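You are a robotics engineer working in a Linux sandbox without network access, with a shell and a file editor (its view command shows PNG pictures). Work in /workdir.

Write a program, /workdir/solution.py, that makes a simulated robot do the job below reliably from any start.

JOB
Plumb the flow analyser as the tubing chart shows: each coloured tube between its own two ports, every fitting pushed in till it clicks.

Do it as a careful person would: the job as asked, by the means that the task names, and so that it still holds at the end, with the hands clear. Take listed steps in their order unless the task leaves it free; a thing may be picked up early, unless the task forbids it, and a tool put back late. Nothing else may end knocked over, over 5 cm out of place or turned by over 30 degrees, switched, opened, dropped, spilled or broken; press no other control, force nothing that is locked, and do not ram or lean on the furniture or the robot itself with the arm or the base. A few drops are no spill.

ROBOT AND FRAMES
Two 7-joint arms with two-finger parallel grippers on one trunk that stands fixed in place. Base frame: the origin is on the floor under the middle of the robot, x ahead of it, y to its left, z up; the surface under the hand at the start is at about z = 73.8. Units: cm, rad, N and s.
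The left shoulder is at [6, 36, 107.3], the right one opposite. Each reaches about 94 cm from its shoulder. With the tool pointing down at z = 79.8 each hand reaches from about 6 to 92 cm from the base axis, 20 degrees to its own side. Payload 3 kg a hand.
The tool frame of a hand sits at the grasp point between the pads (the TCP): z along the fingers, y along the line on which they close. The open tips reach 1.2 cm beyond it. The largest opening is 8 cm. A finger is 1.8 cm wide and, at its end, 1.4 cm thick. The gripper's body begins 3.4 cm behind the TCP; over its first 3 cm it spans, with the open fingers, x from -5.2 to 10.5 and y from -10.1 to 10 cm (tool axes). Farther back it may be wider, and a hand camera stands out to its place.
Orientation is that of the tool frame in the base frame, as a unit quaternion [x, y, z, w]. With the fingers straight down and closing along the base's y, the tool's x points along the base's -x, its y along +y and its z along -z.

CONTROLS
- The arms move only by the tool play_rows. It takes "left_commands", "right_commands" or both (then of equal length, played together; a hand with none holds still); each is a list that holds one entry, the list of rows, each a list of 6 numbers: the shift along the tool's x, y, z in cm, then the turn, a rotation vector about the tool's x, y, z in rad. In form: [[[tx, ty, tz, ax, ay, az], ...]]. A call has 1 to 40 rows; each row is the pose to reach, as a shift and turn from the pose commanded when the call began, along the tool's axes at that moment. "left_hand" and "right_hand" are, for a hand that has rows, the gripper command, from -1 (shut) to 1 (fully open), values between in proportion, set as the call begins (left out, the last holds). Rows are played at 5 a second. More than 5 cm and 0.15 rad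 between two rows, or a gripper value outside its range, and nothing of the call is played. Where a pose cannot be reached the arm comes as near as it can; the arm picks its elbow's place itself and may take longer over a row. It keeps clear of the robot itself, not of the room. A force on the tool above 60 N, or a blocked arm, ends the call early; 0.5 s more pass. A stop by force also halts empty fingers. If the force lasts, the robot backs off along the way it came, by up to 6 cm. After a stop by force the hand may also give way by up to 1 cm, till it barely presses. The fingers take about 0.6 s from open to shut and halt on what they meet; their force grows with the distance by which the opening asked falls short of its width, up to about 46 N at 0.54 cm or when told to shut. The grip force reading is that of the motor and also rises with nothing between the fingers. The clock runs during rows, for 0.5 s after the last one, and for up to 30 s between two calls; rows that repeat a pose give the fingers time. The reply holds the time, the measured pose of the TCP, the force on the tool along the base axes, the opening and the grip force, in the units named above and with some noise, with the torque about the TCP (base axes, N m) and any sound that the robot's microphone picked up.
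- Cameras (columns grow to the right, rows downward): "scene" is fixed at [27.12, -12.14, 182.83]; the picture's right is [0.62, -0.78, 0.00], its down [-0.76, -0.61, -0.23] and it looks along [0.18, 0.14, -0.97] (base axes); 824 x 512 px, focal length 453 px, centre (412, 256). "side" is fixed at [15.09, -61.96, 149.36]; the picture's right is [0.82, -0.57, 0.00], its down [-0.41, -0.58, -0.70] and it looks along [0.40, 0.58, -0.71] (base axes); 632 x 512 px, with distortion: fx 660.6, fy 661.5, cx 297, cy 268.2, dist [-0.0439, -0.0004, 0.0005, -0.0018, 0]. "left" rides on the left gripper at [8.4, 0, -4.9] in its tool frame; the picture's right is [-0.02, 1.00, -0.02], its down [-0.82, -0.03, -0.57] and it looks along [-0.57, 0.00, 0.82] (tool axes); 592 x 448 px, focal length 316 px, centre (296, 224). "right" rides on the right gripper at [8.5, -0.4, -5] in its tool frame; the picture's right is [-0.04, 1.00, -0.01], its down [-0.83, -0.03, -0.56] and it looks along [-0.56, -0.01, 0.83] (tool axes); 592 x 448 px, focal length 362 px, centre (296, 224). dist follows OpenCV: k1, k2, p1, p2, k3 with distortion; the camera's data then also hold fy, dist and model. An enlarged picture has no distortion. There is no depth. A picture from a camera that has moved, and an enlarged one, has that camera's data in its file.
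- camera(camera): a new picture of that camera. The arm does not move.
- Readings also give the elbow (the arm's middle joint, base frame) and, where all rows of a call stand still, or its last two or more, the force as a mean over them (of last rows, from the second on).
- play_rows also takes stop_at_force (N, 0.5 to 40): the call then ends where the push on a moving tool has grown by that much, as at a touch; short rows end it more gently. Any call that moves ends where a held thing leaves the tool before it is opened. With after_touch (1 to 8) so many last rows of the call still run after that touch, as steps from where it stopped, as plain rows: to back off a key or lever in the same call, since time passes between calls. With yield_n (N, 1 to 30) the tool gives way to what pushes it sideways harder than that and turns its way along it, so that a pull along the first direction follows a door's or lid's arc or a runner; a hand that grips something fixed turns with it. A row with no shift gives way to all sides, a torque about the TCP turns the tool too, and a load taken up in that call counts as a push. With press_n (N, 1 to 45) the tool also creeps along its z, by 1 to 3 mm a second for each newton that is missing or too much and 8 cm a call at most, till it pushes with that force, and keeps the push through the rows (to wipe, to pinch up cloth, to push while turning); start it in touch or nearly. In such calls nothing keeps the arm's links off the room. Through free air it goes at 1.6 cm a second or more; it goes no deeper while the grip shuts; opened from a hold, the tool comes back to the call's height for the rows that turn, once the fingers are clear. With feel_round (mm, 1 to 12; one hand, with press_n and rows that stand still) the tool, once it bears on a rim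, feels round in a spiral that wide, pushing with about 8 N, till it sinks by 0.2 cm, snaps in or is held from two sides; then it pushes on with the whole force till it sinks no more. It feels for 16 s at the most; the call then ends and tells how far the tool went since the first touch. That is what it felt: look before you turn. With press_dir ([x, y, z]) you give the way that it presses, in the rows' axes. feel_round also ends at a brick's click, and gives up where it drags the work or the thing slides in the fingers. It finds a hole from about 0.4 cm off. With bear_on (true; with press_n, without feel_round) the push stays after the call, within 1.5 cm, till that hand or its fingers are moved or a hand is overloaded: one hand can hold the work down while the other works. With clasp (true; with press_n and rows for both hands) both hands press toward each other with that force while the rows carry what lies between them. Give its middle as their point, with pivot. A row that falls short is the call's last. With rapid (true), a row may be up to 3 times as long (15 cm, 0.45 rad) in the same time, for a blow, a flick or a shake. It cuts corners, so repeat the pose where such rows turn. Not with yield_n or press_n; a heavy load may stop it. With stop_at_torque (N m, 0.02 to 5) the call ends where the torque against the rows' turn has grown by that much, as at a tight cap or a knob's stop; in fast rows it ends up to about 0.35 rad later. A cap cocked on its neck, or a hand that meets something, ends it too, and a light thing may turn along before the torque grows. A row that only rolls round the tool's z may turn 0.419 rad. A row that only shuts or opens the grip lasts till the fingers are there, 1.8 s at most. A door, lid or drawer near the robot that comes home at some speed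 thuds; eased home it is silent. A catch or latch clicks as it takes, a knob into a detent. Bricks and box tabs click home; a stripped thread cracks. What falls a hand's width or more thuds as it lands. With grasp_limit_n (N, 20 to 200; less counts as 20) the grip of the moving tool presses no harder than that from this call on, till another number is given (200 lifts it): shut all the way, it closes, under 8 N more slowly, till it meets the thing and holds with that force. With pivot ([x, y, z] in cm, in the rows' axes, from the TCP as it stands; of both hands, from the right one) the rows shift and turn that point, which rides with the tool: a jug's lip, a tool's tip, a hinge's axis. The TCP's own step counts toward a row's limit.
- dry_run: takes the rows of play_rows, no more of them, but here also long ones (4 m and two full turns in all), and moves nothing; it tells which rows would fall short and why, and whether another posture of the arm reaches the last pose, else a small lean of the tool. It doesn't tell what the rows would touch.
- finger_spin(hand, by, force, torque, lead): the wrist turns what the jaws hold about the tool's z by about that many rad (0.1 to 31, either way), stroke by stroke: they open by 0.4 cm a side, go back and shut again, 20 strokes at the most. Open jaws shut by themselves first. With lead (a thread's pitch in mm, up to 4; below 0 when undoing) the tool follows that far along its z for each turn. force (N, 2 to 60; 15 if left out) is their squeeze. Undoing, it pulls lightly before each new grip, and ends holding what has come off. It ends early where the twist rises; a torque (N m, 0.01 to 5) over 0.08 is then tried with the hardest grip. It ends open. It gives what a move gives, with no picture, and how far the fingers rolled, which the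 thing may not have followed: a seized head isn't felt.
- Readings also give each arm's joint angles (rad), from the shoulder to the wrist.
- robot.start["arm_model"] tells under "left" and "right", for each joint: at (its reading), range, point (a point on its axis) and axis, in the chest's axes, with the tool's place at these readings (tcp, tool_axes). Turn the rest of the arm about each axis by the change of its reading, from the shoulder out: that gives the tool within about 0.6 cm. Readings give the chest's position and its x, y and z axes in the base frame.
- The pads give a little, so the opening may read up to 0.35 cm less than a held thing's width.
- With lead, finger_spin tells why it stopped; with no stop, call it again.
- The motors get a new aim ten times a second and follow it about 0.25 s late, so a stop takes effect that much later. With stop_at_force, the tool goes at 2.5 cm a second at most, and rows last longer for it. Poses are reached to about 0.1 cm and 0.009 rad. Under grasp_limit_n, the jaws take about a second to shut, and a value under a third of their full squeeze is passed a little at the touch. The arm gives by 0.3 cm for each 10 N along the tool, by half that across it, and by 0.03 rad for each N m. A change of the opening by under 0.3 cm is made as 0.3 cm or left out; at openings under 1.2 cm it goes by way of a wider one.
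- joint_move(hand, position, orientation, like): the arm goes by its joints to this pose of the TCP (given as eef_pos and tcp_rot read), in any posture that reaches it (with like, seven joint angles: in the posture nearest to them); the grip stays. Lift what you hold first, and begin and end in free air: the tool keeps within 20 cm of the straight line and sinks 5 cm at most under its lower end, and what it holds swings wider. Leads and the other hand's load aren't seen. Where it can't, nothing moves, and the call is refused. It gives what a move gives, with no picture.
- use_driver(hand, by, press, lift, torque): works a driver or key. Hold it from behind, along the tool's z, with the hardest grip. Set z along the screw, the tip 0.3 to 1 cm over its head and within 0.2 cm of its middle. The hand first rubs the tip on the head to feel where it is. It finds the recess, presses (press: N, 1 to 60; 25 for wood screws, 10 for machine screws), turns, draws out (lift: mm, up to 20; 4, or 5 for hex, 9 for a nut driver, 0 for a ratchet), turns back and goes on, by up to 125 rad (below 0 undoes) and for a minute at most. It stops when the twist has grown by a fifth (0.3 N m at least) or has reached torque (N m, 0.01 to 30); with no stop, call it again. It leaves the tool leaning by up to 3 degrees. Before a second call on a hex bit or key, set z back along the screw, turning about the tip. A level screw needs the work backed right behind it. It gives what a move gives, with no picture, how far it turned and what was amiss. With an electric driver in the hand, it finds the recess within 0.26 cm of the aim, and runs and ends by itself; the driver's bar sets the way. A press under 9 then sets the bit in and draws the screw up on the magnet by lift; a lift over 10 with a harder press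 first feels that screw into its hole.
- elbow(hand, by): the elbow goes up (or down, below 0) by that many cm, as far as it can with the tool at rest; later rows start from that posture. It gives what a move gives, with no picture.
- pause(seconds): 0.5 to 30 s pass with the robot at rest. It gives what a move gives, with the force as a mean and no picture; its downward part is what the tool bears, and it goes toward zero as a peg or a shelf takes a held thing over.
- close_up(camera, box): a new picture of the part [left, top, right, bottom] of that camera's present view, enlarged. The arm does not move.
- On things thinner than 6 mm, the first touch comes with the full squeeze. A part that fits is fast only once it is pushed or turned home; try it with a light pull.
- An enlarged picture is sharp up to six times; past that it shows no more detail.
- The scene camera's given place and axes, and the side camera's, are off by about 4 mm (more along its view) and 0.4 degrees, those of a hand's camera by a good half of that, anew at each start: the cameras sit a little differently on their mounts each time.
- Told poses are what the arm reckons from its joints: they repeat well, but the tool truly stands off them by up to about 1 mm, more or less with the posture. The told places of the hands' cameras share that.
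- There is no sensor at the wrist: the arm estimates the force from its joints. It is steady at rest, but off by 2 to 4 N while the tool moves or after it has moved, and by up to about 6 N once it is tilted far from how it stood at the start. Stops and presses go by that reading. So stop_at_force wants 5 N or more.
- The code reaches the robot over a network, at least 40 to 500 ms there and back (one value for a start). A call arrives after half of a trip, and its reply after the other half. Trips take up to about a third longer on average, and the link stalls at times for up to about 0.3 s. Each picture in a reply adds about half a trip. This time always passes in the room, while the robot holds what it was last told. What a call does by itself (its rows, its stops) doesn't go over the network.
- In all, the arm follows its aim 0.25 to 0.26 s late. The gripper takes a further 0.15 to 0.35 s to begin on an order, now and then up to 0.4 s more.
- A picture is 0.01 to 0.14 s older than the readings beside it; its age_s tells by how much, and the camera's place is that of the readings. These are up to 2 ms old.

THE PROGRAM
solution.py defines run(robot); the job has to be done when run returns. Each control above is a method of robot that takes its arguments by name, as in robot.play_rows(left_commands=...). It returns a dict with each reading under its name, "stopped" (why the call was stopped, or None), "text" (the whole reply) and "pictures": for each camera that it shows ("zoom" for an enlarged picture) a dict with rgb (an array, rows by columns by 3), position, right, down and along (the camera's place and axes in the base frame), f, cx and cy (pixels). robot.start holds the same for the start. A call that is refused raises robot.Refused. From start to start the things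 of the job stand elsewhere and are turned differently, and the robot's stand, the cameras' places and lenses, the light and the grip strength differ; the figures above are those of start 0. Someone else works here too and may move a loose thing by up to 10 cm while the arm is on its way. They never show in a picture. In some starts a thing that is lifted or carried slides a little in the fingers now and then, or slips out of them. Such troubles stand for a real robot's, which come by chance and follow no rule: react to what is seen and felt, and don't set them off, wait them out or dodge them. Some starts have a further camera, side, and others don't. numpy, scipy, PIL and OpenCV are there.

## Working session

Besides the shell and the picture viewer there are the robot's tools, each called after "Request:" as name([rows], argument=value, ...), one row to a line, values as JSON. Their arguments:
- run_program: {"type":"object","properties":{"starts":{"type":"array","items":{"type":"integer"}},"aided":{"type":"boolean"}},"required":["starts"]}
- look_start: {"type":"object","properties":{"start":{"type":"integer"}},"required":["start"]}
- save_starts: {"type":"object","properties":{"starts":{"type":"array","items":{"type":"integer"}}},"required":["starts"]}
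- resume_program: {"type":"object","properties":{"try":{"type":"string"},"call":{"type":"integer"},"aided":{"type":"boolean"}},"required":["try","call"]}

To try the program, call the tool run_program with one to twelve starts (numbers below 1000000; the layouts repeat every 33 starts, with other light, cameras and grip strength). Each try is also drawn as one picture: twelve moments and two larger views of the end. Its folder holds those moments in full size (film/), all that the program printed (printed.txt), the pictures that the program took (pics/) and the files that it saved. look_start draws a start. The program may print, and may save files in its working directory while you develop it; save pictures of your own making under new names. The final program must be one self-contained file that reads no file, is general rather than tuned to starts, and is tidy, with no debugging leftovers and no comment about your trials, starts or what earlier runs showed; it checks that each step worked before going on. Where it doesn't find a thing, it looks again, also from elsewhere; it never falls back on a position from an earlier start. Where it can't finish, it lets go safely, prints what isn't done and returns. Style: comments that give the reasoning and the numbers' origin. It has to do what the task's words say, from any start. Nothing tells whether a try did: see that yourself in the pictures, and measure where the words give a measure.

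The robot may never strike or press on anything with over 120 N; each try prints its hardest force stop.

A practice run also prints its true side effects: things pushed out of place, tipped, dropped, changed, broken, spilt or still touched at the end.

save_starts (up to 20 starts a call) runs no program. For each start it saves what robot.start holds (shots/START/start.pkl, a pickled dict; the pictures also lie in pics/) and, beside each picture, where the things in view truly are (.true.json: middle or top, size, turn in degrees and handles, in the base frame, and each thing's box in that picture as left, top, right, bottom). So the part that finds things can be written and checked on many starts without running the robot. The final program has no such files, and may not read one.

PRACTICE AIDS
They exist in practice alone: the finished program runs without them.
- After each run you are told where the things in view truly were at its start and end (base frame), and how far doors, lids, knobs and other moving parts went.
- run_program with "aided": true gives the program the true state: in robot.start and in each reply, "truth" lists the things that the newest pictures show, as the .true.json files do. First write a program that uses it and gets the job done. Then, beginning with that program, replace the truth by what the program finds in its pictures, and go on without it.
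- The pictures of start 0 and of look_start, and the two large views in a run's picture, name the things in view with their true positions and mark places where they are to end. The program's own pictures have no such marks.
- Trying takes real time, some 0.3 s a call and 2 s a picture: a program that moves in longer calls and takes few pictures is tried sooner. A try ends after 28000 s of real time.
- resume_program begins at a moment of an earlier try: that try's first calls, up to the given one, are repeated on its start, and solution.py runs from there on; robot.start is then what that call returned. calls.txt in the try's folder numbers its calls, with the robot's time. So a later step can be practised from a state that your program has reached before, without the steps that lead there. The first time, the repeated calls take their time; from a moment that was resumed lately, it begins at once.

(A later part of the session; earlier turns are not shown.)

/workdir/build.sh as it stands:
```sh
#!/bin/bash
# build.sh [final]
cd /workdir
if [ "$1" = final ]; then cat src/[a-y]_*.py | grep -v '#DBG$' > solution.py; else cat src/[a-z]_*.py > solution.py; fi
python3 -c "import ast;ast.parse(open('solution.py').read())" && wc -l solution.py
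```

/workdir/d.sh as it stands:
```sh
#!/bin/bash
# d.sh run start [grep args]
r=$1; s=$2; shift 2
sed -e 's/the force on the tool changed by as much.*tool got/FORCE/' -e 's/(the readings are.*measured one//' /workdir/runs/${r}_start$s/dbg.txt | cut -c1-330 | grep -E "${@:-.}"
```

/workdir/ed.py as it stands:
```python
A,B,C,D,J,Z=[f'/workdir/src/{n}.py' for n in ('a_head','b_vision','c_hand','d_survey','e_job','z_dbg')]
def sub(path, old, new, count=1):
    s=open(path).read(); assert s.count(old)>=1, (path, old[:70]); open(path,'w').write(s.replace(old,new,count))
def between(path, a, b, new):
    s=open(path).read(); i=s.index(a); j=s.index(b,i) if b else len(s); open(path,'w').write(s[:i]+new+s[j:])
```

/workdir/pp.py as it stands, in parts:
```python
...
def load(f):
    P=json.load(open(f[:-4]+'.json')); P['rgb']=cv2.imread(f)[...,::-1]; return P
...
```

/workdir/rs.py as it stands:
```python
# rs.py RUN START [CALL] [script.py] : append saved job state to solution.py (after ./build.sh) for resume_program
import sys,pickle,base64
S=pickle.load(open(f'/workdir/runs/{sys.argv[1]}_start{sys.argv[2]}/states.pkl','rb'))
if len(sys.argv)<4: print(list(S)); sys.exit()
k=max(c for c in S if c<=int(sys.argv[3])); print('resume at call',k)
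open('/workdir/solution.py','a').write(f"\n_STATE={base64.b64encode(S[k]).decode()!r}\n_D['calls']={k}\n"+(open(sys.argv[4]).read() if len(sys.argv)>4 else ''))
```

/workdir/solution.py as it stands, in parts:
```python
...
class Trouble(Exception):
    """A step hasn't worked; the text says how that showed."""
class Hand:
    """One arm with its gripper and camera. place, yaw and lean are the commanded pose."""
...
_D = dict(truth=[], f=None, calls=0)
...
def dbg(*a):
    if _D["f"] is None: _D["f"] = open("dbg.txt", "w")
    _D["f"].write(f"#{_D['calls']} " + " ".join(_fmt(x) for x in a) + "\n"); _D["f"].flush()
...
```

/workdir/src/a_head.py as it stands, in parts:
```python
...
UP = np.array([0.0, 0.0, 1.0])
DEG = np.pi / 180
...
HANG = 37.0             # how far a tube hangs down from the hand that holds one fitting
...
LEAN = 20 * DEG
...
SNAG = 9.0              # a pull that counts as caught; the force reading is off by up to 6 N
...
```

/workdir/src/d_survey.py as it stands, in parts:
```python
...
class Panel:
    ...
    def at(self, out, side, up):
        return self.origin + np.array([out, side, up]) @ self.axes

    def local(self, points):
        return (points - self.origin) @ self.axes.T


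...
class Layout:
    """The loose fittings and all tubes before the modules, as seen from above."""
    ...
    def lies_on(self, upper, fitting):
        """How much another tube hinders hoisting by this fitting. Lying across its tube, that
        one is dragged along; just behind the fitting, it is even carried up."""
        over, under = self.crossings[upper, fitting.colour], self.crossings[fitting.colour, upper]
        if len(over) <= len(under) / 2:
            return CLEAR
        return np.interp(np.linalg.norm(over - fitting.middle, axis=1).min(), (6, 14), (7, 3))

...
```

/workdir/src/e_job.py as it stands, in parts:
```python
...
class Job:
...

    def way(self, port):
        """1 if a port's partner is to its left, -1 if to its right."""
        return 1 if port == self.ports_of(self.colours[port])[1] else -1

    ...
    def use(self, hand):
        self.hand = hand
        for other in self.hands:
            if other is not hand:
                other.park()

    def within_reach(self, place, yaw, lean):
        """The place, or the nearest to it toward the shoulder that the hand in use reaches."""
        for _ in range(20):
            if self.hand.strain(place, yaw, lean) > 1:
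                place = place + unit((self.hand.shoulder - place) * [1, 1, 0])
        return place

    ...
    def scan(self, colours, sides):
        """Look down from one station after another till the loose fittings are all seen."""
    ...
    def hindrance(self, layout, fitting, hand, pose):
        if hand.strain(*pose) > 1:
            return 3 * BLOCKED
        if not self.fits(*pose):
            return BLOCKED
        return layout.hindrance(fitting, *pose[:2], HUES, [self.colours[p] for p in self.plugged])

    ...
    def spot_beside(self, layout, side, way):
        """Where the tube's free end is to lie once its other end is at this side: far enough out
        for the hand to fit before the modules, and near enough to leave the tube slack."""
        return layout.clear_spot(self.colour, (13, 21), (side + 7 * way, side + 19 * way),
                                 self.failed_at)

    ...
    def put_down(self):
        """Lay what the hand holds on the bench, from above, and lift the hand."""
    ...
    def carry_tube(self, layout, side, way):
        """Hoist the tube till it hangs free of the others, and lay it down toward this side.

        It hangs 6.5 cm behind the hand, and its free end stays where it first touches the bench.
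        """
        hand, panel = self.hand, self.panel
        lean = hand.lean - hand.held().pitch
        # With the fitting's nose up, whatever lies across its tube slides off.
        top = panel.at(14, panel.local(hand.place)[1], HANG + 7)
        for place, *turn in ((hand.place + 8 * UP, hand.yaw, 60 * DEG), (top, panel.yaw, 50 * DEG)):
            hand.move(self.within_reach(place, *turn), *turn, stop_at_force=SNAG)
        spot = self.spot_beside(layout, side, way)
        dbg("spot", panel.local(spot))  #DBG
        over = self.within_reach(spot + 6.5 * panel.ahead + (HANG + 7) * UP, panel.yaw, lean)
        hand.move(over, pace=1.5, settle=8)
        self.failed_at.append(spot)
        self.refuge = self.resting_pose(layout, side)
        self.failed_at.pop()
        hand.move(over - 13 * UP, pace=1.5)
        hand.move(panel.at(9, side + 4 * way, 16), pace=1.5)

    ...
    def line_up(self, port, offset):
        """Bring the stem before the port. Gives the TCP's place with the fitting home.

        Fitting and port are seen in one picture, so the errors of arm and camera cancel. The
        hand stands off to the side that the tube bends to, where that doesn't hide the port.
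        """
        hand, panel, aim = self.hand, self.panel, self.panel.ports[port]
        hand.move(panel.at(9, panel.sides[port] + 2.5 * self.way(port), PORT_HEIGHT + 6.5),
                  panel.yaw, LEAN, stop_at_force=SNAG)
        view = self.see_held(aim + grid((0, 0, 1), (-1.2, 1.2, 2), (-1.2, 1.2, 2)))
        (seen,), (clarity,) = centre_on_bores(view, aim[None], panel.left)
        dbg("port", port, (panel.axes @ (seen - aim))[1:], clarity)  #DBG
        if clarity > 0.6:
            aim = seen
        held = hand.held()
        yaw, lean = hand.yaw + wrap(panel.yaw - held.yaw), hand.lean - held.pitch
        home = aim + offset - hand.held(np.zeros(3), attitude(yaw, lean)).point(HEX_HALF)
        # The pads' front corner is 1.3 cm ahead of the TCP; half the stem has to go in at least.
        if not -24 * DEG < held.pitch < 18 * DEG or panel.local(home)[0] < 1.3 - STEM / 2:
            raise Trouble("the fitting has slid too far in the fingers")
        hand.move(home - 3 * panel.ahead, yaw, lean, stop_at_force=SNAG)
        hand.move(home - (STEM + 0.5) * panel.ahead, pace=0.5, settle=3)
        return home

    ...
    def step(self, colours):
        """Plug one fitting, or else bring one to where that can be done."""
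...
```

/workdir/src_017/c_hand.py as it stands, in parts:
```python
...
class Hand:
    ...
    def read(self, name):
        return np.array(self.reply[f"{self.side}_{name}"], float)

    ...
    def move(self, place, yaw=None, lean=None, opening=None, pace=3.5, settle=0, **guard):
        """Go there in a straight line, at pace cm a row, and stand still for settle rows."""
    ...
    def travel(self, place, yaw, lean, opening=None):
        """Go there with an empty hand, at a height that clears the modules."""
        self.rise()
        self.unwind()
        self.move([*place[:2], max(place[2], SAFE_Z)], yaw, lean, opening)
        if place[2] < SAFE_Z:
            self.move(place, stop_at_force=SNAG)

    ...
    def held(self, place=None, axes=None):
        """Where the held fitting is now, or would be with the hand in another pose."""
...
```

```bash
cd /workdir && ./d.sh 018 46 | grep -v inspect | cut -c1-220; ls runs/018_start46/film
```

```text
#386 panel [70.00 6.23 73.43] 5.61 (red,blue,yellow,blue,red,yellow,green,green,purple,purple)
#389 unwind left [2.14 0.43 -2.06 2.24 0.41 1.31 -0.04]
#391 unwound [-0.07 -0.31 0.27 2.38 0.10 1.06 0.13] None
#395 cross [y/r:34,g/p:1,b/r:14,b/y:1,b/p:11,p/r:13,p/g:3,p/b:3]
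#395 scan [(g,17,-16,24),(g,13,-24,25)]
#395 order [g] 2.57
#395 options [2.56 2.63 2.89 2.47]
#395 == green 7 right t 780.30
#402 two m0.85 s1.053 p0 r0 err [0.07 0.04 -0.00] y0 truep0
#406 grasp 1.46 short -0.01 cost 0.00 lean 20.31 askew 0.00 [0.40 0.20 1.50] 41.00 [0.12 0.66 0.32 2.25 0.94 -0.16 -1.15]
#409 spot [17.00 -0.77 0.00]
#410 TROUBLE green the right arm stopped short
#413 MOVE right stopped in row 12 (right hand): FORCE [] [58.96 -7.26 77.32] [58.95 -7.30 76.47] [6.20 0.60 7.40] 1.54
#416 unwind right [1.76 0.93 -1.10 2.10 2.34 0.12 -1.30]
#418 unwound [0.40 -0.07 0.18 2.13 0.01 1.08 0.57] None
#426 cross [y/r:30,b/r:10,b/y:3,b/p:16,p/r:13]
#426 scan [(g,12,-6,15),(g,11,-12,18)]
#426 order [g] 0.64
#426 options [2.56 2.63 2.82 2.47]
#426 == green 7 right t 874.00
#433 two m0.85 s1.055 p1 r59 err [0.09 0.03 -0.05] y-0 truep0
#437 grasp 1.46 short 0.07 cost 0.00 lean 20.53 askew 0.00 [-0.10 0.70 3.30] 41.10 [0.53 0.71 -0.07 2.15 -0.20 -0.07 0.27]
#440 spot [17.00 -0.77 0.00]
#441 TROUBLE green the right arm stopped short
#444 MOVE right stopped in row 12 (right hand): FORCE [] [57.23 -6.57 77.56] [57.51 -6.47 76.43] [1.50 0.70 2.40] 1.54
#446 unwind right [1.85 0.99 -1.14 2.15 2.30 0.14 -1.18]
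#448 unwound [0.33 -0.06 0.26 2.12 0.02 1.08 0.58] None
#456 cross [y/r:22,b/r:12,b/y:1,b/p:12,p/r:18,p/b:4]
#456 scan [(g,14,-5,14),(g,12,-13,15)]
#456 order [g] 1.05
#456 options [2.56 2.63 6.82 6.47]
#456 == green 6 left t 965.90
#464 two m0.83 s1.059 p1 r58 err [-0.05 0.06 -0.09] y-0 truep0
#468 grasp 1.45 short 0.09 cost 0.00 lean 20.52 askew 0.00 [0.40 0.80 0.70] 40.40 [0.64 0.71 -0.02 1.97 -0.87 0.37 1.78]
#471 spot [17.00 -16.18 0.00]
#477 held m0.95 s1.058 p1 r59 vs guess [0.06 0.09 -0.06] y0.1 err [0.05 -0.01 -0.08] y-0 truep0
#477 port 6 [0.02 -0.10] 0.80
#489 push True -0.61:4 -0.46:6 -0.37:8 -0.19:8 | [-0.02 -0.00 0.03] [13.01 -0.53 2.70] 1.54
#496 cross [y/r:9,b/r:6,b/p:5,p/r:4]
#496 scan [(g,16,-16,-55)]
#496 options [2.82 2.52]
#496 == green 7 right t 1056.10
#503 two m0.82 s1.051 p2 r3 err [0.04 -0.05 -0.08] y0 truep0
#507 grasp 1.46 short 0.04 cost 0.00 lean 22.28 askew 0.00 [2.10 0.90 0.10] 41.30 [0.94 0.68 -0.41 2.15 -0.41 0.35 1.87]
#511 held m0.96 s1.053 p-0 r0 vs guess [-0.11 0.03 0.09] y0.1 err [0.05 0.04 0.04] y0 truep-3
#511 port 7 [0.02 0.01] 0.82
#524 push True -0.75:4 -0.66:7 -0.58:11 -0.50:14 -0.41:16 -0.15:17 | [-0.01 -0.00 0.01] [22.82 -2.18 0.80] 1.54
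00_0s.png
01_38s.png
02_80s.png
03_130s.png
04_187s.png
05_278s.png
06_348s.png
07_490s.png
08_676s.png
09_842s.png
10_987s.png
11_1150s.png
```

```bash
cd /workdir && python3 - <<'E'
import pickle
S=pickle.load(open('shots/0/start.pkl','rb'))
m=S['arm_model']['right']
print(m if not isinstance(m,dict) else {k:(v if k!='joints' else [(j['at'],j['range']) for j in v]) for k,v in m.items()})
E
cat > x1.py <<'E'
def _script(job):
    P=job.panel
    for h,out,side,yaw in ((job.hands[1],13,-24,25),(job.hands[1],20,5,-20),(job.hands[0],5,40,-10),(job.hands[0],20,-10,20)):
      for top in (45,60):
        job.use(h); y=P.yaw+yaw*DEG
        h.travel(P.at(out,side,30),P.yaw,-15*DEG); h.travel(P.at(out,side,9),y,LEAN); o=[h.read('joint angles')]
        try:
            h.move(h.place+6*UP,y,top*DEG); o.append(h.read('joint angles'))
            h.move(P.at(14,side,44),P.yaw,LEAN); o.append(h.read('joint angles'))
        except Trouble: o.append('short')
        print(h.side,top,*map(_fmt,o))
E
./build.sh; python3 rs.py 017 46 394 x1.py
```

```text
{'at': [0.08709, -0.09233, 0.0548, 2.09719, 0.00541, 1.13656, 0.1398], 'range': [[-2.86234, 2.86234], [-1.72788, 1.72788], [-2.86234, 2.86234], [0.10472, 3.03687], [-2.86234, 2.86234], [-0.57596, 3.12414], [-3.64774, 2.07694]], 'point': [[6.0, -36.0, 0.0], [6.0, -36.0, 0.0], [3.1, -36.25, 31.47], [11.23, -35.09, 32.22], [49.16, -29.72, 23.56], [49.16, -29.72, 23.56], [57.88, -28.5, 12.86]], 'axis': [[0.0, 0.0, 1.0], [-0.0871, 0.9962, 0.0], [-0.0918, -0.008, 0.9957], [-0.1412, 0.99, -0.005], [0.8984, 0.126, -0.4207], [-0.139, 0.9903, -0.0001], [0.0001, -0.0001, -1.0]], 'slides': [False, False, False, False, False, False, False], 'tcp': [57.88, -28.5, 2.86], 'tool_axes': [[-1.0, 0.0003, -0.0001], [0.0003, 1.0, -0.0001], [0.0001, -0.0001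, -1.0]]}
1388 solution.py
resume at call 386
```

Request:
resume_program(try="017_start46", call=386, aided=true)

```text
start 46: the program ran to its end; ended at 905 s after 48 calls; force stops 0; side effects: none; picture: runs/019_start46/film.png
truly, at the start (base frame, cm): red analyser tube middle [45.5, 15.3, 73.6]; red tube fitting middle [54.2, 22.6, 74.1], turned -72.0 degrees; red tube fitting middle [56.8, 14.6, 74.1], turned -72.0 degrees; blue analyser tube middle [40.8, -6.1, 73.6]; blue tube fitting middle [48.0, 2.6, 74.1], turned -61.0 degrees; blue tube fitting middle [52.0, -4.7, 74.1], turned -61.0 degrees; yellow analyser tube middle [53.0, 43.3, 73.6]; yellow tube fitting middle [63.9, 46.4, 74.1], turned -96.0 degrees; yellow tube fitting middle [63.1, 38.1, 74.1], turned -96.0 degrees; green analyser tube middle [47.8, -20.4, 73.6]; green tube fitting middle [54.8, -11.5, 74.1], turned -60.0 degrees; green tube fitting middle [59.0, -18.8, 74.1], turned -60.0 degrees; purple analyser tube middle [53.8, 0.8, 73.6]; purple tube fitting middle [64.3, 4.2, 74.1], turned -90.0 degrees; purple tube fitting middle [64.4, -4.2, 74.1], turned -90.0 degrees
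truly, at the end (base frame, cm): red analyser tube middle [59.0, 23.6, 75.5]; red tube fitting middle [65.9, 36.6, 78.0], turned -84.0 degrees; red tube fitting middle [68.2, 12.2, 78.1], turned -85.0 degrees; blue analyser tube middle [57.4, 23.3, 75.6]; blue tube fitting middle [66.4, 31.4, 78.1], turned -84.0 degrees; blue tube fitting middle [67.8, 17.0, 78.1], turned -84.0 degrees; yellow analyser tube middle [58.6, 16.0, 75.6]; yellow tube fitting middle [66.9, 26.2, 78.1], turned -84.0 degrees; yellow tube fitting middle [68.7, 7.4, 78.1], turned -85.0 degrees; green analyser tube middle [47.8, -20.4, 73.6]; green tube fitting middle [54.8, -11.5, 74.1], turned -60.0 degrees; green tube fitting middle [59.0, -18.8, 74.1], turned -60.0 degrees; purple analyser tube middle [61.1, -19.3, 76.0]; purple tube fitting middle [70.7, -13.2, 78.1], turned -85.0 degrees; purple tube fitting middle [71.7, -24.3, 78.1], turned -84.0 degrees
right 45 [0.48 0.44 -0.06 2.31 0.90 0.08 -1.00] [0.37 0.30 -0.01 2.22 2.48 0.20 -2.62] [0.16 -0.22 0.16 2.15 -0.06 0.87 0.25]
right 60 [0.09 0.44 0.22 2.38 0.12 0.00 -0.38] [1.02 0.35 -0.72 2.39 2.67 0.66 -2.66] [2.01 0.79 -1.99 2.10 0.83 1.14 -0.35]
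right 45 [0.84 0.56 -0.01 2.00 -0.65 0.50 1.64] [1.41 0.52 -0.54 2.05 -1.00 0.56 2.08] [1.05 0.20 -0.28 1.63 -0.18 1.05 0.75]
right 60 [1.26 0.61 -0.42 2.02 -0.20 0.42 1.34] [2.05 1.04 -1.17 2.13 -0.40 0.32 1.87] [1.55 0.28 -0.86 1.64 0.01 1.03 0.63]
left 45 [-0.24 0.43 0.13 2.35 0.56 0.03 -0.76] [-1.16 0.67 1.03 2.53 0.37 -0.55 -0.93] [-2.62 0.60 2.52 2.38 -0.43 0.95 0.23]
left 60 [-0.29 0.43 0.17 2.37 0.48 0.01 -0.70] [0.37 0.30 -0.56 2.39 2.65 0.64 -2.72] [-0.39 -0.49 0.17 2.40 0.16 0.88 -0.21]
left 45 [0.45 0.58 0.35 1.99 -0.92 0.68 1.93] [1.48 0.54 -0.64 2.06 -0.84 0.63 2.07] [1.17 0.16 -0.46 1.70 -0.20 1.07 0.89]
left 60 [1.33 0.62 -0.55 2.05 -0.06 0.45 1.39] [2.04 1.08 -1.17 2.11 -0.23 0.47 1.82] [1.69 0.27 -1.06 1.70 -0.01 1.06 0.77]
```

```bash
cd /workdir && python3 - <<'E'
from ed import *
between(J,"        lean = hand.lean - hand.held().pitch\n","        spot = self.spot_beside(layout, side, way)\n        dbg",'''        held = hand.held()
        (out, beside, _), lean = panel.local(hand.place), hand.lean - held.pitch
        # An arch close behind the fitting would ride up on its tube; farther back it slides off.
        if any(layout.lies_on(colour, held) for colour in self.fixed() - {self.colour}):
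            hand.move(panel.at(min(out, 6), beside, 8), panel.yaw, lean, stop_at_force=SNAG)
        top = self.within_reach(panel.at(14, beside, HANG + 7), panel.yaw, lean)
        hand.move(top, panel.yaw, lean, stop_at_force=SNAG)
''')
sub(J,"    def way(self, port):",'''    def fixed(self):
        return {self.colours[port] for port in self.plugged}

    def way(self, port):''')
sub(J,"HUES, [self.colours[p] for p in self.plugged])","HUES, self.fixed())")
E
cat > x1.py <<'E'
def _script(job):
    f = Job.choose
    def choose(self, layout):
        g = Layout.lies_on; Layout.lies_on = lambda *a: 0
        r = f(self, layout); Layout.lies_on = g
        return r
    Job.choose = choose
    job.step(['green']); job.put_down(); job.scan(['green'], [-10])
E
./build.sh; python3 rs.py 017 46 394 x1.py
```

```text
1393 solution.py
resume at call 386
```

Request:
resume_program(try="017_start46", call=386, aided=true)

```text
start 46: the program ran to its end; ended at 864 s after 48 calls; force stops 0; side effects: none; picture: runs/020_start46/film.png
truly, at the start (base frame, cm): red analyser tube middle [45.5, 15.3, 73.6]; red tube fitting middle [54.2, 22.6, 74.1], turned -72.0 degrees; red tube fitting middle [56.8, 14.6, 74.1], turned -72.0 degrees; blue analyser tube middle [40.8, -6.1, 73.6]; blue tube fitting middle [48.0, 2.6, 74.1], turned -61.0 degrees; blue tube fitting middle [52.0, -4.7, 74.1], turned -61.0 degrees; yellow analyser tube middle [53.0, 43.3, 73.6]; yellow tube fitting middle [63.9, 46.4, 74.1], turned -96.0 degrees; yellow tube fitting middle [63.1, 38.1, 74.1], turned -96.0 degrees; green analyser tube middle [47.8, -20.4, 73.6]; green tube fitting middle [54.8, -11.5, 74.1], turned -60.0 degrees; green tube fitting middle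 [59.0, -18.8, 74.1], turned -60.0 degrees; purple analyser tube middle [53.8, 0.8, 73.6]; purple tube fitting middle [64.3, 4.2, 74.1], turned -90.0 degrees; purple tube fitting middle [64.4, -4.2, 74.1], turned -90.0 degrees
truly, at the end (base frame, cm): red analyser tube middle [59.0, 23.6, 75.5]; red tube fitting middle [65.9, 36.6, 78.0], turned -84.0 degrees; red tube fitting middle [68.2, 12.2, 78.1], turned -85.0 degrees; blue analyser tube middle [57.4, 23.3, 75.6]; blue tube fitting middle [66.4, 31.4, 78.1], turned -84.0 degrees; blue tube fitting middle [67.8, 17.0, 78.1], turned -84.0 degrees; yellow analyser tube middle [58.6, 16.0, 75.6]; yellow tube fitting middle [66.9, 26.2, 78.1], turned -84.0 degrees; yellow tube fitting middle [68.7, 7.4, 78.1], turned -85.0 degrees; green analyser tube middle [55.8, -7.2, 74.6]; green tube fitting middle [54.3, 6.0, 74.1], turned -22.0 degrees; green tube fitting middle [70.1, -7.6, 78.1], turned -85.0 degrees; purple analyser tube middle [61.2, -19.2, 75.7]; purple tube fitting middle [70.7, -13.2, 78.1], turned -85.0 degrees; purple tube fitting middle [71.7, -24.3, 78.1], turned -84.0 degrees
```

```bash
cd /workdir && ./d.sh 020 46 | grep -v inspect | cut -c1-220
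```

```text
#386 panel [70.00 6.23 73.43] 5.61 (red,blue,yellow,blue,red,yellow,green,green,purple,purple)
#389 unwind left [2.15 0.43 -2.06 2.24 0.40 1.31 -0.04]
#391 unwound [-0.07 -0.31 0.26 2.37 0.09 1.07 0.14] None
#395 cross [y/r:33,y/b:1,g/p:1,b/r:14,b/y:1,b/p:9,p/r:16,p/g:3,p/b:3]
#395 scan [(g,17,-16,25),(g,13,-24,24)]
#395 order [g] 2.58
#395 options [2.56 2.63 2.88 2.47]
#395 == green 7 right t 780.30
#402 two m0.83 s1.050 p1 r0 err [0.08 0.04 -0.02] y0 truep0
#406 grasp 1.47 short 0.01 cost 0.00 lean 20.71 askew 0.00 [0.20 1.30 0.80] 41.40 [0.10 0.67 0.34 2.25 0.92 -0.17 -1.13]
#409 spot [17.00 -0.77 0.00]
#416 held m0.95 s1.051 p2 r0 vs guess [-0.11 0.11 0.01] y0.1 err [0.01 0.04 0.06] y0 truep0
#416 port 7 [0.06 -0.01] 0.80
#428 push True -0.76:6 -0.64:10 -0.57:13 -0.52:15 -0.37:16 | [0.03 -0.01 0.04] [18.63 -0.38 4.80] 1.54
#434 cross [y/r:8,b/r:7,b/p:8,p/r:6]
#434 scan [(g,16,1,62)]
```

```bash
cd /workdir && cat > chaos.py <<'E'

_move = Hand.move
def _chaos(self, place, yaw=None, lean=None, opening=None, pace=3.5, settle=0, **g):
    if "rng" not in _D: _D["rng"], _D["drops"] = np.random.default_rng(int(abs(_D["start"]["pictures"]["left"]["f"]) * 1000)), 0
    rng = _D["rng"]
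    if opening is None and 1.2 < self.read("opening") < 1.7 and np.linalg.norm(place - self.place) > 4 and _D["drops"] < 5 and rng.random() < 0.1:
        _D["drops"] += 1; k = rng.uniform(.2, 1)
        _move(self, self.place + k * (place - self.place), None if yaw is None else self.yaw + k * (yaw - self.yaw), None, None, pace, 0, **g)
        _move(self, self.place, opening=3, settle=2); _move(self, self.place, opening=0, settle=3)
        dbg("CHAOS drop at", self.place)
        raise Trouble("test drop")
    return _move(self, place, yaw, lean, opening, pace, settle, **g)
Hand.move = _chaos
def print(*a):
    if "tube:" not in a[0]: __import__("builtins").print(*a)
E
./build.sh; cat chaos.py >> solution.py
```

```text
1393 solution.py
```

Request:
run_program(starts=[47,49,50,51,52,33,34,36], aided=true)

```text
start 47: the program ran to its end; ended at 1225 s after 598 calls; force stops 0; side effects: none; picture: runs/021_start47/film.png
truly, at the start (base frame, cm): red analyser tube middle [45.5, 3.8, 74.2]; red tube fitting middle [54.9, 10.0, 74.6], turned -79.0 degrees; red tube fitting middle [56.4, 1.7, 74.6], turned -78.0 degrees; blue analyser tube middle [46.4, -22.4, 74.2]; blue tube fitting middle [57.5, -21.7, 74.6], turned -108.0 degrees; blue tube fitting middle [54.9, -29.6, 74.6], turned -108.0 degrees; yellow analyser tube middle [51.0, 17.6, 74.2]; yellow tube fitting middle [59.9, 24.3, 74.6], turned -75.0 degrees; yellow tube fitting middle [62.1, 16.2, 74.6], turned -75.0 degrees; green analyser tube middle [51.2, -33.6, 74.2]; green tube fitting middle [62.4, -36.6, 74.6], turned -133.0 degrees; green tube fitting middle [56.6, -42.8, 74.6], turned -133.0 degrees; purple analyser tube middle [54.1, 3.7, 74.2]; purple tube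 fitting middle [65.3, 3.9, 74.6], turned -111.0 degrees; purple tube fitting middle [62.2, -4.0, 74.6], turned -111.0 degrees; tubing chart middle [91.6, -1.8, 90.6], turned -94.0 degrees
truly, at the end (base frame, cm): red analyser tube middle [62.7, 11.8, 75.7]; red tube fitting middle [71.6, 23.3, 78.3], turned -94.0 degrees; red tube fitting middle [69.7, -0.9, 78.3], turned -95.0 degrees; blue analyser tube middle [61.1, 12.4, 76.4]; blue tube fitting middle [71.2, 18.5, 78.4], turned -94.0 degrees; blue tube fitting middle [70.0, 3.5, 78.4], turned -94.0 degrees; yellow analyser tube middle [61.0, 4.8, 75.9]; yellow tube fitting middle [70.8, 13.7, 78.3], turned -94.0 degrees; yellow tube fitting middle [69.3, -5.4, 78.3], turned -95.0 degrees; green analyser tube middle [58.7, -15.7, 76.0]; green tube fitting middle [68.9, -10.4, 78.4], turned -95.0 degrees; green tube fitting middle [68.1, -20.8, 78.3], turned -95.0 degrees; purple analyser tube middle [57.5, -31.1, 75.9]; purple tube fitting middle [67.7, -26.0, 78.3], turned -94.0 degrees; purple tube fitting middle [66.8, -37.3, 78.3], turned -95.0 degrees
All ten fittings are home.

start 49: the program ran to its end; ended at 1119 s after 576 calls; force stops 0; side effects: none; picture: runs/021_start49/film.png
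truly, at the start (base frame, cm): red analyser tube middle [51.2, 9.4, 73.4]; red tube fitting middle [59.5, 17.0, 73.8], turned -70.0 degrees; red tube fitting middle [62.4, 9.1, 73.8], turned -70.0 degrees; blue analyser tube middle [49.6, -17.7, 73.4]; blue tube fitting middle [58.2, -10.6, 73.8], turned -72.0 degrees; blue tube fitting middle [60.7, -18.6, 73.8], turned -72.0 degrees; yellow analyser tube middle [43.7, 31.5, 73.4]; yellow tube fitting middle [54.9, 31.0, 73.8], turned -115.0 degrees; yellow tube fitting middle [51.4, 23.3, 73.8], turned -115.0 degrees; green analyser tube middle [62.3, -31.9, 73.4]; green tube fitting middle [72.5, -27.2, 73.8], turned -87.0 degrees; green tube fitting middle [72.9, -35.6, 73.8], turned -87.0 degrees; purple analyser tube middle [57.1, -0.7, 73.4]; purple tube fitting middle [68.1, 1.2, 73.8], turned -102.0 degrees; purple tube fitting middle [66.3, -7.0, 73.8], turned -102.0 degrees
truly, at the end (base frame, cm): red analyser tube middle [63.7, 19.4, 75.2]; red tube fitting middle [70.3, 32.3, 77.6], turned -83.0 degrees; red tube fitting middle [73.0, 8.1, 77.6], turned -84.0 degrees; blue analyser tube middle [62.1, 19.1, 75.2]; blue tube fitting middle [70.9, 27.4, 77.6], turned -84.0 degrees; blue tube fitting middle [72.5, 12.6, 77.6], turned -84.0 degrees; yellow analyser tube middle [63.3, 12.1, 75.4]; yellow tube fitting middle [71.4, 22.6, 77.6], turned -84.0 degrees; yellow tube fitting middle [73.5, 3.6, 77.6], turned -84.0 degrees; green analyser tube middle [64.8, -7.9, 75.3]; green tube fitting middle [74.0, -1.5, 77.6], turned -83.0 degrees; green tube fitting middle [75.1, -11.7, 77.7], turned -83.0 degrees; purple analyser tube middle [66.5, -23.6, 75.3]; purple tube fitting middle [75.7, -16.9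, 77.6], turned -84.0 degrees; purple tube fitting middle [77.0, -28.2, 77.6], turned -84.0 degrees
All ten fittings are home.

start 50: the program ran to its end; ended at 1097 s after 570 calls; force stops 0; side effects: none; picture: runs/021_start50/film.png
truly, at the start (base frame, cm): red analyser tube middle [52.4, 11.7, 74.0]; red tube fitting middle [60.3, 18.7, 74.4], turned -75.0 degrees; red tube fitting middle [64.4, 10.9, 74.4], turned -75.0 degrees; blue analyser tube middle [54.0, -1.4, 74.0]; blue tube fitting middle [64.7, 2.3, 74.4], turned -93.0 degrees; blue tube fitting middle [64.3, -6.1, 74.4], turned -93.0 degrees; yellow analyser tube middle [54.0, 52.7, 74.0]; yellow tube fitting middle [65.1, 50.5, 74.4], turned -123.0 degrees; yellow tube fitting middle [60.5, 43.5, 74.4], turned -123.0 degrees; green analyser tube middle [55.4, -23.4, 74.0]; green tube fitting middle [65.7, -18.8, 74.4], turned -88.0 degrees; green tube fitting middle [66.0, -27.2, 74.4], turned -88.0 degrees; purple analyser tube middle [50.9, 9.5, 74.1]; purple tube fitting middle [60.9, 14.8, 74.4], turned -84.0 degrees; purple tube fitting middle [61.7, 6.4, 74.4], turned -84.0 degrees; tubing chart middle [96.4, 7.2, 91.1], turned -89.0 degrees
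truly, at the end (base frame, cm): red analyser tube middle [61.2, 29.7, 76.3]; red tube fitting middle [68.6, 42.4, 78.5], turned -85.0 degrees; red tube fitting middle [70.4, 18.0, 78.5], turned -86.0 degrees; blue analyser tube middle [59.9, 29.2, 75.7]; blue tube fitting middle [69.0, 37.3, 78.5], turned -85.0 degrees; blue tube fitting middle [70.0, 22.7, 78.5], turned -86.0 degrees; yellow analyser tube middle [60.7, 22.2, 76.2]; yellow tube fitting middle [69.3, 32.1, 78.5], turned -86.0 degrees; yellow tube fitting middle [70.7, 13.3, 78.5], turned -86.0 degrees; green analyser tube middle [61.5, 2.2, 76.1]; green tube fitting middle [71.1, 7.9, 78.5], turned -85.0 degrees; green tube fitting middle [71.8, -1.9, 78.5], turned -86.0 degrees; purple analyser tube middle [62.6, -13.7, 76.1]; purple tube fitting middle [72.2, -7.4, 78.5], turned -86.0 degrees; purple tube fitting middle [73.0, -18.6, 78.5], turned -86.0 degrees
All ten fittings are home.

start 51: the program ran to its end; ended at 1390 s after 684 calls; force stops 0; side effects: none; picture: runs/021_start51/film.png
truly, at the start (base frame, cm): red analyser tube middle [42.9, 4.3, 74.5]; red tube fitting middle [52.0, 11.0, 75.0], turned -76.0 degrees; red tube fitting middle [54.1, 2.9, 74.9], turned -76.0 degrees; blue analyser tube middle [55.4, -19.5, 74.5]; blue tube fitting middle [64.8, -13.3, 74.9], turned -78.0 degrees; blue tube fitting middle [66.5, -21.5, 74.9], turned -78.0 degrees; yellow analyser tube middle [47.1, 26.3, 74.5]; yellow tube fitting middle [58.0, 29.0, 74.9], turned -98.0 degrees; yellow tube fitting middle [56.8, 20.7, 74.9], turned -98.0 degrees; green analyser tube middle [41.2, -32.2, 74.5]; green tube fitting middle [49.7, -25.0, 74.9], turned -72.0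 degrees; green tube fitting middle [52.5, -32.9, 74.9], turned -71.0 degrees; purple analyser tube middle [54.2, 8.8, 74.5]; purple tube fitting middle [65.4, 10.4, 74.9], turned -104.0 degrees; purple tube fitting middle [63.4, 2.2, 74.9], turned -104.0 degrees
truly, at the end (base frame, cm): red analyser tube middle [62.4, 21.4, 77.0]; red tube fitting middle [71.0, 33.3, 78.9], turned -91.0 degrees; red tube fitting middle [70.2, 8.9, 78.9], turned -92.0 degrees; blue analyser tube middle [61.0, 20.4, 76.3]; blue tube fitting middle [70.9, 28.2, 78.9], turned -92.0 degrees; blue tube fitting middle [70.3, 13.6, 78.9], turned -92.0 degrees; yellow analyser tube middle [61.1, 13.9, 76.5]; yellow tube fitting middle [70.7, 23.1, 78.9], turned -92.0 degrees; yellow tube fitting middle [70.0, 4.2, 78.9], turned -93.0 degrees; green analyser tube middle [59.7, -6.2, 76.6]; green tube fitting middle [69.8, -1.2, 79.0], turned -92.0 degrees; green tube fitting middle [69.5, -11.0, 78.9], turned -92.0 degrees; purple analyser tube middle [59.1, -22.0, 76.5]; purple tube fitting middle [69.3, -16.6, 78.9], turned -91.0 degrees; purple tube fitting middle [68.9, -27.8, 78.9], turned -92.0 degrees
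All ten fittings are home.

start 52: the program ran to its end; ended at 1705 s after 780 calls; force stops 0; side effects: none; picture: runs/021_start52/film.png
truly, at the start (base frame, cm): red analyser tube middle [55.1, 13.2, 73.3]; red tube fitting middle [66.0, 15.8, 73.7], turned -99.0 degrees; red tube fitting middle [64.6, 7.5, 73.7], turned -99.0 degrees; blue analyser tube middle [43.9, -15.4, 73.3]; blue tube fitting middle [54.8, -12.7, 73.7], turned -98.0 degrees; blue tube fitting middle [53.6, -21.0, 73.7], turned -98.0 degrees; yellow analyser tube middle [48.6, 25.2, 73.3]; yellow tube fitting middle [59.6, 27.3, 73.7], turned -101.0 degrees; yellow tube fitting middle [58.0, 19.1, 73.7], turned -101.0 degrees; green analyser tube middle [49.5, -25.5, 73.3]; green tube fitting middle [60.5, -22.5, 73.7], turned -98.0 degrees; green tube fitting middle [59.2, -30.8, 73.7], turned -98.0 degrees; purple analyser tube middle [51.7, -1.3, 73.3]; purple tube fitting middle [62.5, 1.7, 73.7], turned -96.0 degrees; purple tube fitting middle [61.6, -6.6, 73.7], turned -96.0 degrees
truly, at the end (base frame, cm): red analyser tube middle [65.0, 14.2, 75.0]; red tube fitting middle [73.7, 26.0, 77.5], turned -94.0 degrees; red tube fitting middle [71.8, 1.8, 77.5], turned -95.0 degrees; blue analyser tube middle [63.1, 14.3, 75.4]; blue tube fitting middle [73.3, 21.2, 77.5], turned -94.0 degrees; blue tube fitting middle [72.2, 6.3, 77.5], turned -94.0 degrees; yellow analyser tube middle [63.1, 7.6, 75.2]; yellow tube fitting middle [73.0, 16.3, 77.5], turned -94.0 degrees; yellow tube fitting middle [71.5, -2.7, 77.5], turned -95.0 degrees; green analyser tube middle [60.8, -12.7, 75.4]; green tube fitting middle [71.1, -7.8, 77.5], turned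 -94.0 degrees; green tube fitting middle [70.3, -18.1, 77.6], turned -94.0 degrees; purple analyser tube middle [59.7, -28.4, 75.1]; purple tube fitting middle [69.9, -23.3, 77.5], turned -94.0 degrees; purple tube fitting middle [69.1, -34.7, 77.5], turned -94.0 degrees
All ten fittings are home.

start 33: the program ran to its end; ended at 1288 s after 567 calls; force stops 0; side effects: none; picture: runs/021_start33/film.png
truly, at the start (base frame, cm): red analyser tube middle [44.0, 8.5, 74.1]; red tube fitting middle [52.4, 16.0, 74.5], turned -70.0 degrees; red tube fitting middle [55.2, 8.0, 74.5], turned -70.0 degrees; blue analyser tube middle [50.4, -16.1, 74.1]; blue tube fitting middle [61.5, -14.1, 74.5], turned -102.0 degrees; blue tube fitting middle [59.8, -22.3, 74.5], turned -102.0 degrees; yellow analyser tube middle [51.3, 36.8, 74.1]; yellow tube fitting middle [61.8, 40.9, 74.5], turned -91.0 degrees; yellow tube fitting middle [61.7, 32.5, 74.5], turned -91.0 degrees; green analyser tube middle [39.1, -21.6, 74.1]; green tube fitting middle [49.7, -18.0, 74.6], turned -93.0 degrees; green tube fitting middle [49.3, -26.4, 74.5], turned -93.0 degrees; purple analyser tube middle [46.0, -6.3, 74.1]; purple tube fitting middle [56.5, -2.1, 74.5], turned -90.0 degrees; purple tube fitting middle [56.4, -10.5, 74.5], turned -90.0 degrees; tubing chart middle [90.6, 4.1, 90.9], turned -84.0 degrees
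truly, at the end (base frame, cm): red analyser tube middle [58.0, 18.1, 76.0]; red tube fitting middle [65.4, 30.6, 78.5], turned -86.0 degrees; red tube fitting middle [66.7, 6.2, 78.5], turned -87.0 degrees; blue analyser tube middle [56.4, 17.8, 76.1]; blue tube fitting middle [65.7, 25.5, 78.5], turned -87.0 degrees; blue tube fitting middle [66.5, 10.8, 78.5], turned -87.0 degrees; yellow analyser tube middle [57.3, 10.6, 76.0]; yellow tube fitting middle [66.0, 20.5, 78.5], turned -87.0 degrees; yellow tube fitting middle [67.0, 1.6, 78.5], turned -87.0 degrees; green analyser tube middle [57.5, -9.2, 76.1]; green tube fitting middle [67.2, -3.7, 78.4], turned -87.0 degrees; green tube fitting middle [67.8, -13.7, 78.5], turned -87.0 degrees; purple analyser tube middle [58.4, -25.0, 76.1]; purple tube fitting middle [68.0, -19.1, 78.5], turned -87.0 degrees; purple tube fitting middle [68.6, -30.4, 78.5], turned -87.0 degrees; amber link tube middle [54.0, 80.2, 76.6], turned -87.0 degrees
All ten fittings are home.

start 34: the program ran to its end; ended at 1674 s after 693 calls; force stops 0; side effects: none; picture: runs/021_start34/film.png
truly, at the start (base frame, cm): red analyser tube middle [59.3, 20.2, 73.7]; red tube fitting middle [70.6, 20.2, 74.1], turned -112.0 degrees; red tube fitting middle [67.4, 12.4, 74.1], turned -112.0 degrees; blue analyser tube middle [59.9, -9.4, 73.8]; blue tube fitting middle [69.7, -3.2, 74.1], turned -74.0 degrees; blue tube fitting middle [70.6, -11.6, 74.1], turned -82.0 degrees; yellow analyser tube middle [50.1, 15.2, 73.7]; yellow tube fitting middle [59.8, 21.0, 74.1], turned -81.0 degrees; yellow tube fitting middle [61.1, 12.7, 74.1], turned -81.0 degrees; green analyser tube middle [52.1,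 -24.2, 73.6]; green tube fitting middle [62.8, -20.6, 74.1], turned -93.0 degrees; green tube fitting middle [62.3, -29.0, 74.1], turned -93.0 degrees; purple analyser tube middle [62.0, -6.6, 73.7]; purple tube fitting middle [70.5, 0.8, 74.1], turned -74.0 degrees; purple tube fitting middle [73.3, -7.2, 74.1], turned -71.0 degrees
truly, at the end (base frame, cm): red analyser tube middle [66.8, 15.3, 76.2]; red tube fitting middle [74.0, 28.0, 78.0], turned -84.0 degrees; red tube fitting middle [76.1, 3.7, 78.0], turned -86.0 degrees; blue analyser tube middle [65.3, 14.8, 75.9]; blue tube fitting middle [74.5, 23.0, 78.1], turned -85.0 degrees; blue tube fitting middle [75.8, 8.4, 78.1], turned -85.0 degrees; yellow analyser tube middle [62.8, -2.9, 74.6]; yellow tube fitting middle [61.8, 8.5, 74.1], turned -28.0 degrees; yellow tube fitting middle [76.6, -1.0, 78.1], turned -85.0 degrees; green analyser tube middle [67.5, -12.2, 75.8]; green tube fitting middle [77.0, -6.2, 78.0], turned -85.0 degrees; green tube fitting middle [77.9, -16.1, 78.1], turned -85.0 degrees; purple analyser tube middle [69.0, -28.2, 75.6]; purple tube fitting middle [78.4, -21.6, 78.1], turned -85.0 degrees; purple tube fitting middle [79.3, -32.8, 78.1], turned -85.0 degrees
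Not done: the yellow tube.

start 36: the program ran to its end; ended at 1153 s after 616 calls; force stops 0; side effects: none; picture: runs/021_start36/film.png
truly, at the start (base frame, cm): red analyser tube middle [51.1, 29.6, 73.8]; red tube fitting middle [62.0, 27.0, 74.2], turned -124.0 degrees; red tube fitting middle [57.3, 20.2, 74.1], turned -125.0 degrees; blue analyser tube middle [45.1, -9.4, 73.7]; blue tube fitting middle [51.4, -0.1, 74.1], turned -56.0 degrees; blue tube fitting middle [56.1, -7.0, 74.1], turned -56.0 degrees; yellow analyser tube middle [54.2, 36.0, 73.8]; yellow tube fitting middle [63.0, 42.8, 74.1], turned -75.0 degrees; yellow tube fitting middle [65.6, 34.7, 74.1], turned -75.0 degrees; green analyser tube middle [52.9, -25.1, 73.7]; green tube fitting middle [60.7, -16.9, 74.1], turned -66.0 degrees; green tube fitting middle [64.1, -24.6, 74.1], turned -66.0 degrees; purple analyser tube middle [54.1, 11.2, 73.7]; purple tube fitting middle [65.4, 11.4, 74.1], turned -111.0 degrees; purple tube fitting middle [62.5, 3.6, 74.1], turned -111.0 degrees
truly, at the end (base frame, cm): red analyser tube middle [61.6, 29.1, 75.5]; red tube fitting middle [69.1, 41.6, 78.1], turned -87.0 degrees; red tube fitting middle [70.2, 17.2, 78.1], turned -88.0 degrees; blue analyser tube middle [59.9, 28.7, 75.6]; blue tube fitting middle [69.3, 36.5, 78.1], turned -87.0 degrees; blue tube fitting middle [69.9, 21.9, 78.1], turned -87.0 degrees; yellow analyser tube middle [60.8, 21.4, 75.6]; yellow tube fitting middle [69.5, 31.3, 78.1], turned -87.0 degrees; yellow tube fitting middle [70.4, 12.4, 78.1], turned -88.0 degrees; green analyser tube middle [61.0, 1.1, 75.8]; green tube fitting middle [70.6, 7.1, 78.2], turned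 -88.0 degrees; green tube fitting middle [71.1, -2.7, 78.2], turned -87.0 degrees; purple analyser tube middle [61.7, -14.1, 75.7]; purple tube fitting middle [71.4, -8.2, 78.1], turned -88.0 degrees; purple tube fitting middle [71.9, -19.5, 78.1], turned -88.0 degrees
All ten fittings are home.
```

```bash
cd /workdir && cp -r src src_021; for s in 47 49 50 51 52 33 36; do echo "-- $s"; ./d.sh 021 $s 'TROUBLE|MOVE.*stopped|blocked|shift|tube|MISSED|ENTERED|push False|CHAOS' | grep -v 'test drop' | sed -E 's/(ENTERED).{60,}( [^ ]+ [^ ]+ [^ ]+ \|)/\1 ..\2/; s/stopped in row.*hand\)://; s/; the commanded pose is now the measured one//' | cut -c1-130; done
```

```text
-- 47
#57 CHAOS drop at [54.22 9.98 80.45]
#162 CHAOS drop at [57.44 -24.48 105.73]
#186 CHAOS drop at [59.27 24.20 80.03]
#211 CHAOS drop at [65.70 24.00 81.48]
#241 CHAOS drop at [61.81 7.09 95.22]
-- 49
#128 CHAOS drop at [57.56 -10.68 76.22]
#154 CHAOS drop at [60.52 -18.21 90.02]
#255 CHAOS drop at [69.24 -6.56 80.86]
#285 CHAOS drop at [68.79 -26.38 85.27]
#310 CHAOS drop at [54.30 31.30 77.84]
-- 50
#58 CHAOS drop at [61.19 30.01 94.39]
#122 CHAOS drop at [60.25 34.14 85.05]
#215 CHAOS drop at [56.26 -7.00 82.30]
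#235 CHAOS drop at [63.53 -9.72 85.02]
#425 CHAOS drop at [53.85 20.81 80.93]
-- 51
#133 CHAOS drop at [57.78 29.13 105.70]
#235 MOVE left  FORCE [] [54.34 2.28 76.63] [54.34 2.24 75.74] [1.50 -0.40 3.00] 2.63
#235 TROUBLE red the fingers came down on something
#254 MOVE left  FORCE [] [55.84 5.33 76.50] [55.78 5.38 75.70] [0.80 0.50 3.50] 2.63
#254 TROUBLE red the fingers came down on something
#273 MOVE left  FORCE [] [54.39 2.21 76.59] [54.33 2.26 75.71] [-0.70 1.60 3.30] 2.63
#273 TROUBLE red the fingers came down on something
#292 MOVE left  FORCE [] [55.41 5.50 76.49] [55.45 5.57 75.65] [1.40 0.90 3.30] 2.66
#292 TROUBLE red the fingers came down on something
#304 blocked 2.29 2
#304 shift 1.00 [18.41 3.73 1.25] -33.76 0.00 by [2.60 1.50 0.00] 0.90
#310 tube 0.28 [0.04 0.15 0.04]
#342 CHAOS drop at [61.12 23.49 100.50]
#531 CHAOS drop at [60.28 17.53 96.59]
#553 CHAOS drop at [57.18 16.79 118.15]
#575 CHAOS drop at [59.85 16.98 97.70]
-- 52
#142 CHAOS drop at [64.50 -23.90 80.78]
#205 CHAOS drop at [58.51 8.30 83.12]
#228 CHAOS drop at [66.65 3.22 80.75]
#236 blocked 10.00 0
#236 shift 5.10 [4.69 9.99 1.48] -13.75 20.00 by [7.00 0.00 0.00] 4.33
#242 tube 0.30 [0.01 0.00 0.16]
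#254 blocked 10.00 0
#254 shift 2.35 [8.59 8.67 1.48] -52.30 20.00 by [7.00 0.00 0.00] 2.83
#260 tube 0.30 [0.03 0.09 0.21]
#287 CHAOS drop at [66.95 2.99 80.36]
#311 blocked 10.00 1
#311 shift 1.35 [6.03 10.16 1.48] -29.68 20.00 by [7.00 0.00 0.00] 3.91
#315 MOVE left  FORCE [] [67.34 6.08 74.53] [67.32 6.18 74.24] [-0.70 0.10 -0.70] 2.58
#316 tube 0.27 [0.04 -0.06 0.14]
#332 TROUBLE red there is no room to take the fitting
#339 blocked 10.00 1
#339 shift 1.00 [9.98 7.62 1.25] -51.14 0.00 by [7.00 0.00 0.00] 2.12
#345 tube 0.30 [0.03 0.03 0.12]
#449 CHAOS drop at [60.12 1.20 84.08]
#458 blocked 1.00 3
#458 shift 4.00 [12.74 8.75 1.25] -41.56 0.00 by [7.00 0.00 0.00] 2.32
#462 MOVE right  FORCE [] [60.44 5.30 74.31] [60.53 5.29 74.01] [0.80 1.20 0.20] 2.58
#463 tube 0.34 [-0.01 -0.02 0.13]
#609 TROUBLE blue the left arm stopped short
#637 TROUBLE blue the left arm stopped short
#655 blocked 0.00 2
#655 shift 1.00 [22.73 -21.88 1.25] -26.61 0.00 by [-0.00 3.00 0.00] 0.90
#661 tube 0.30 [-0.13 -0.11 0.16]
-- 33
#94 CHAOS drop at [61.09 7.00 82.00]
#102 blocked 10.00 0
#102 shift 1.35 [5.65 14.98 1.48] -22.41 20.00 by [7.00 0.00 0.00] 4.21
#107 tube 0.30 [0.03 0.02 -0.07]
#320 CHAOS drop at [48.82 -26.10 80.42]
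#381 CHAOS drop at [54.97 -16.07 85.01]
#478 CHAOS drop at [62.04 -28.92 83.40]
#497 CHAOS drop at [65.63 -29.11 77.34]
-- 36
#134 CHAOS drop at [61.94 3.81 79.24]
#228 blocked 10.00 0
#239 blocked 10.00 0
#252 blocked 10.00 1
#252 shift 7.00 [15.36 23.75 1.25] 33.32 0.00 by [7.00 0.00 0.00] 2.23
#257 tube 0.29 [0.11 -0.07 -0.24]
#371 CHAOS drop at [57.70 23.04 105.33]
#400 CHAOS drop at [60.62 29.66 93.21]
#424 CHAOS drop at [54.02 23.02 99.41]
```

```bash
cd /workdir && ./d.sh 021 34 'TROUBLE|MOVE.*stopped|blocked|shift|tube|MISSED|ENTERED|push False|CHAOS|== yel|two' | sed -E 's/(ENTERED).{60,}( [^ ]+ [^ ]+ [^ ]+ \|)/\1 ..\2/; s/stopped in row.*hand\)://; s/; the commanded pose is now the measured one//' | cut -c1-130 | tail -42
```

```text
#156 == yellow 2 left t 360.20
#160 TROUBLE yellow the fitting isnt where it was seen
#170 == yellow 2 left t 394.00
#174 TROUBLE yellow the fitting isnt where it was seen
#184 == yellow 2 left t 427.30
#188 TROUBLE yellow the fitting isnt where it was seen
#205 two m0.85 s1.036 p0 r59 err [0.03 0.03 -0.10] y0 truep0
#243 two m0.83 s1.033 p-2 r59 err [0.01 0.11 -0.07] y1 truep-3
#286 two m0.87 s1.037 p1 r59 err [-0.02 -0.05 -0.09] y-0 truep0
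#324 two m0.87 s1.043 p-5 r1 err [-0.07 -0.05 -0.06] y-0 truep-5
#370 == yellow 5 right t 853.40
#378 two m0.87 s1.034 p-4 r60 err [-0.00 -0.00 -0.10] y0 truep-5
#388 CHAOS drop at [62.90 4.71 117.32]
#388 TROUBLE yellow test drop
#406 two m0.83 s1.032 p-1 r59 err [0.03 0.03 -0.08] y-0 truep0
#444 two m0.85 s1.038 p0 r60 err [0.04 0.01 -0.11] y-0 truep0
#475 == yellow 5 right t 1116.90
#482 two m0.90 s1.049 p-6 r59 err [-0.09 0.10 -0.13] y-0 truep-5
#491 CHAOS drop at [63.38 6.34 117.32]
#491 TROUBLE yellow test drop
#500 == yellow 2 left t 1190.10
#504 TROUBLE yellow the fitting isnt where it was seen
#511 == yellow 5 right t 1212.30
#518 two m0.83 s1.047 p-9 r1 err [-0.02 0.04 -0.15] y0 truep-9
#525 CHAOS drop at [57.14 -0.23 77.62]
#525 TROUBLE yellow test drop
#535 == yellow 5 right t 1272.00
#538 blocked 0.00 2
#538 shift 2.00 [19.70 -0.29 1.25] 90.54 0.00 by [-3.00 -0.00 0.00] 0.90
#544 tube 0.29 [0.05 0.08 0.01]
#558 == yellow 5 right t 1334.80
#565 two m0.88 s1.051 p-8 r59 err [-0.07 0.12 -0.09] y0 truep-8
#601 == yellow 2 left t 1445.80
#605 TROUBLE yellow the fitting isnt where it was seen
#612 == yellow 2 left t 1472.50
#616 blocked 2.14 4
#616 shift 2.88 [20.23 12.85 1.25] 66.97 0.00 by [2.60 1.50 0.00] 2.04
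#622 tube 0.29 [0.09 -0.08 -0.01]
#635 == yellow 2 right t 1535.50
#642 two m0.88 s1.047 p0 r60 err [0.01 0.12 -0.13] y-0 truep0
#663 == yellow 2 left t 1617.30
#667 TROUBLE yellow the fitting isnt where it was seen
```

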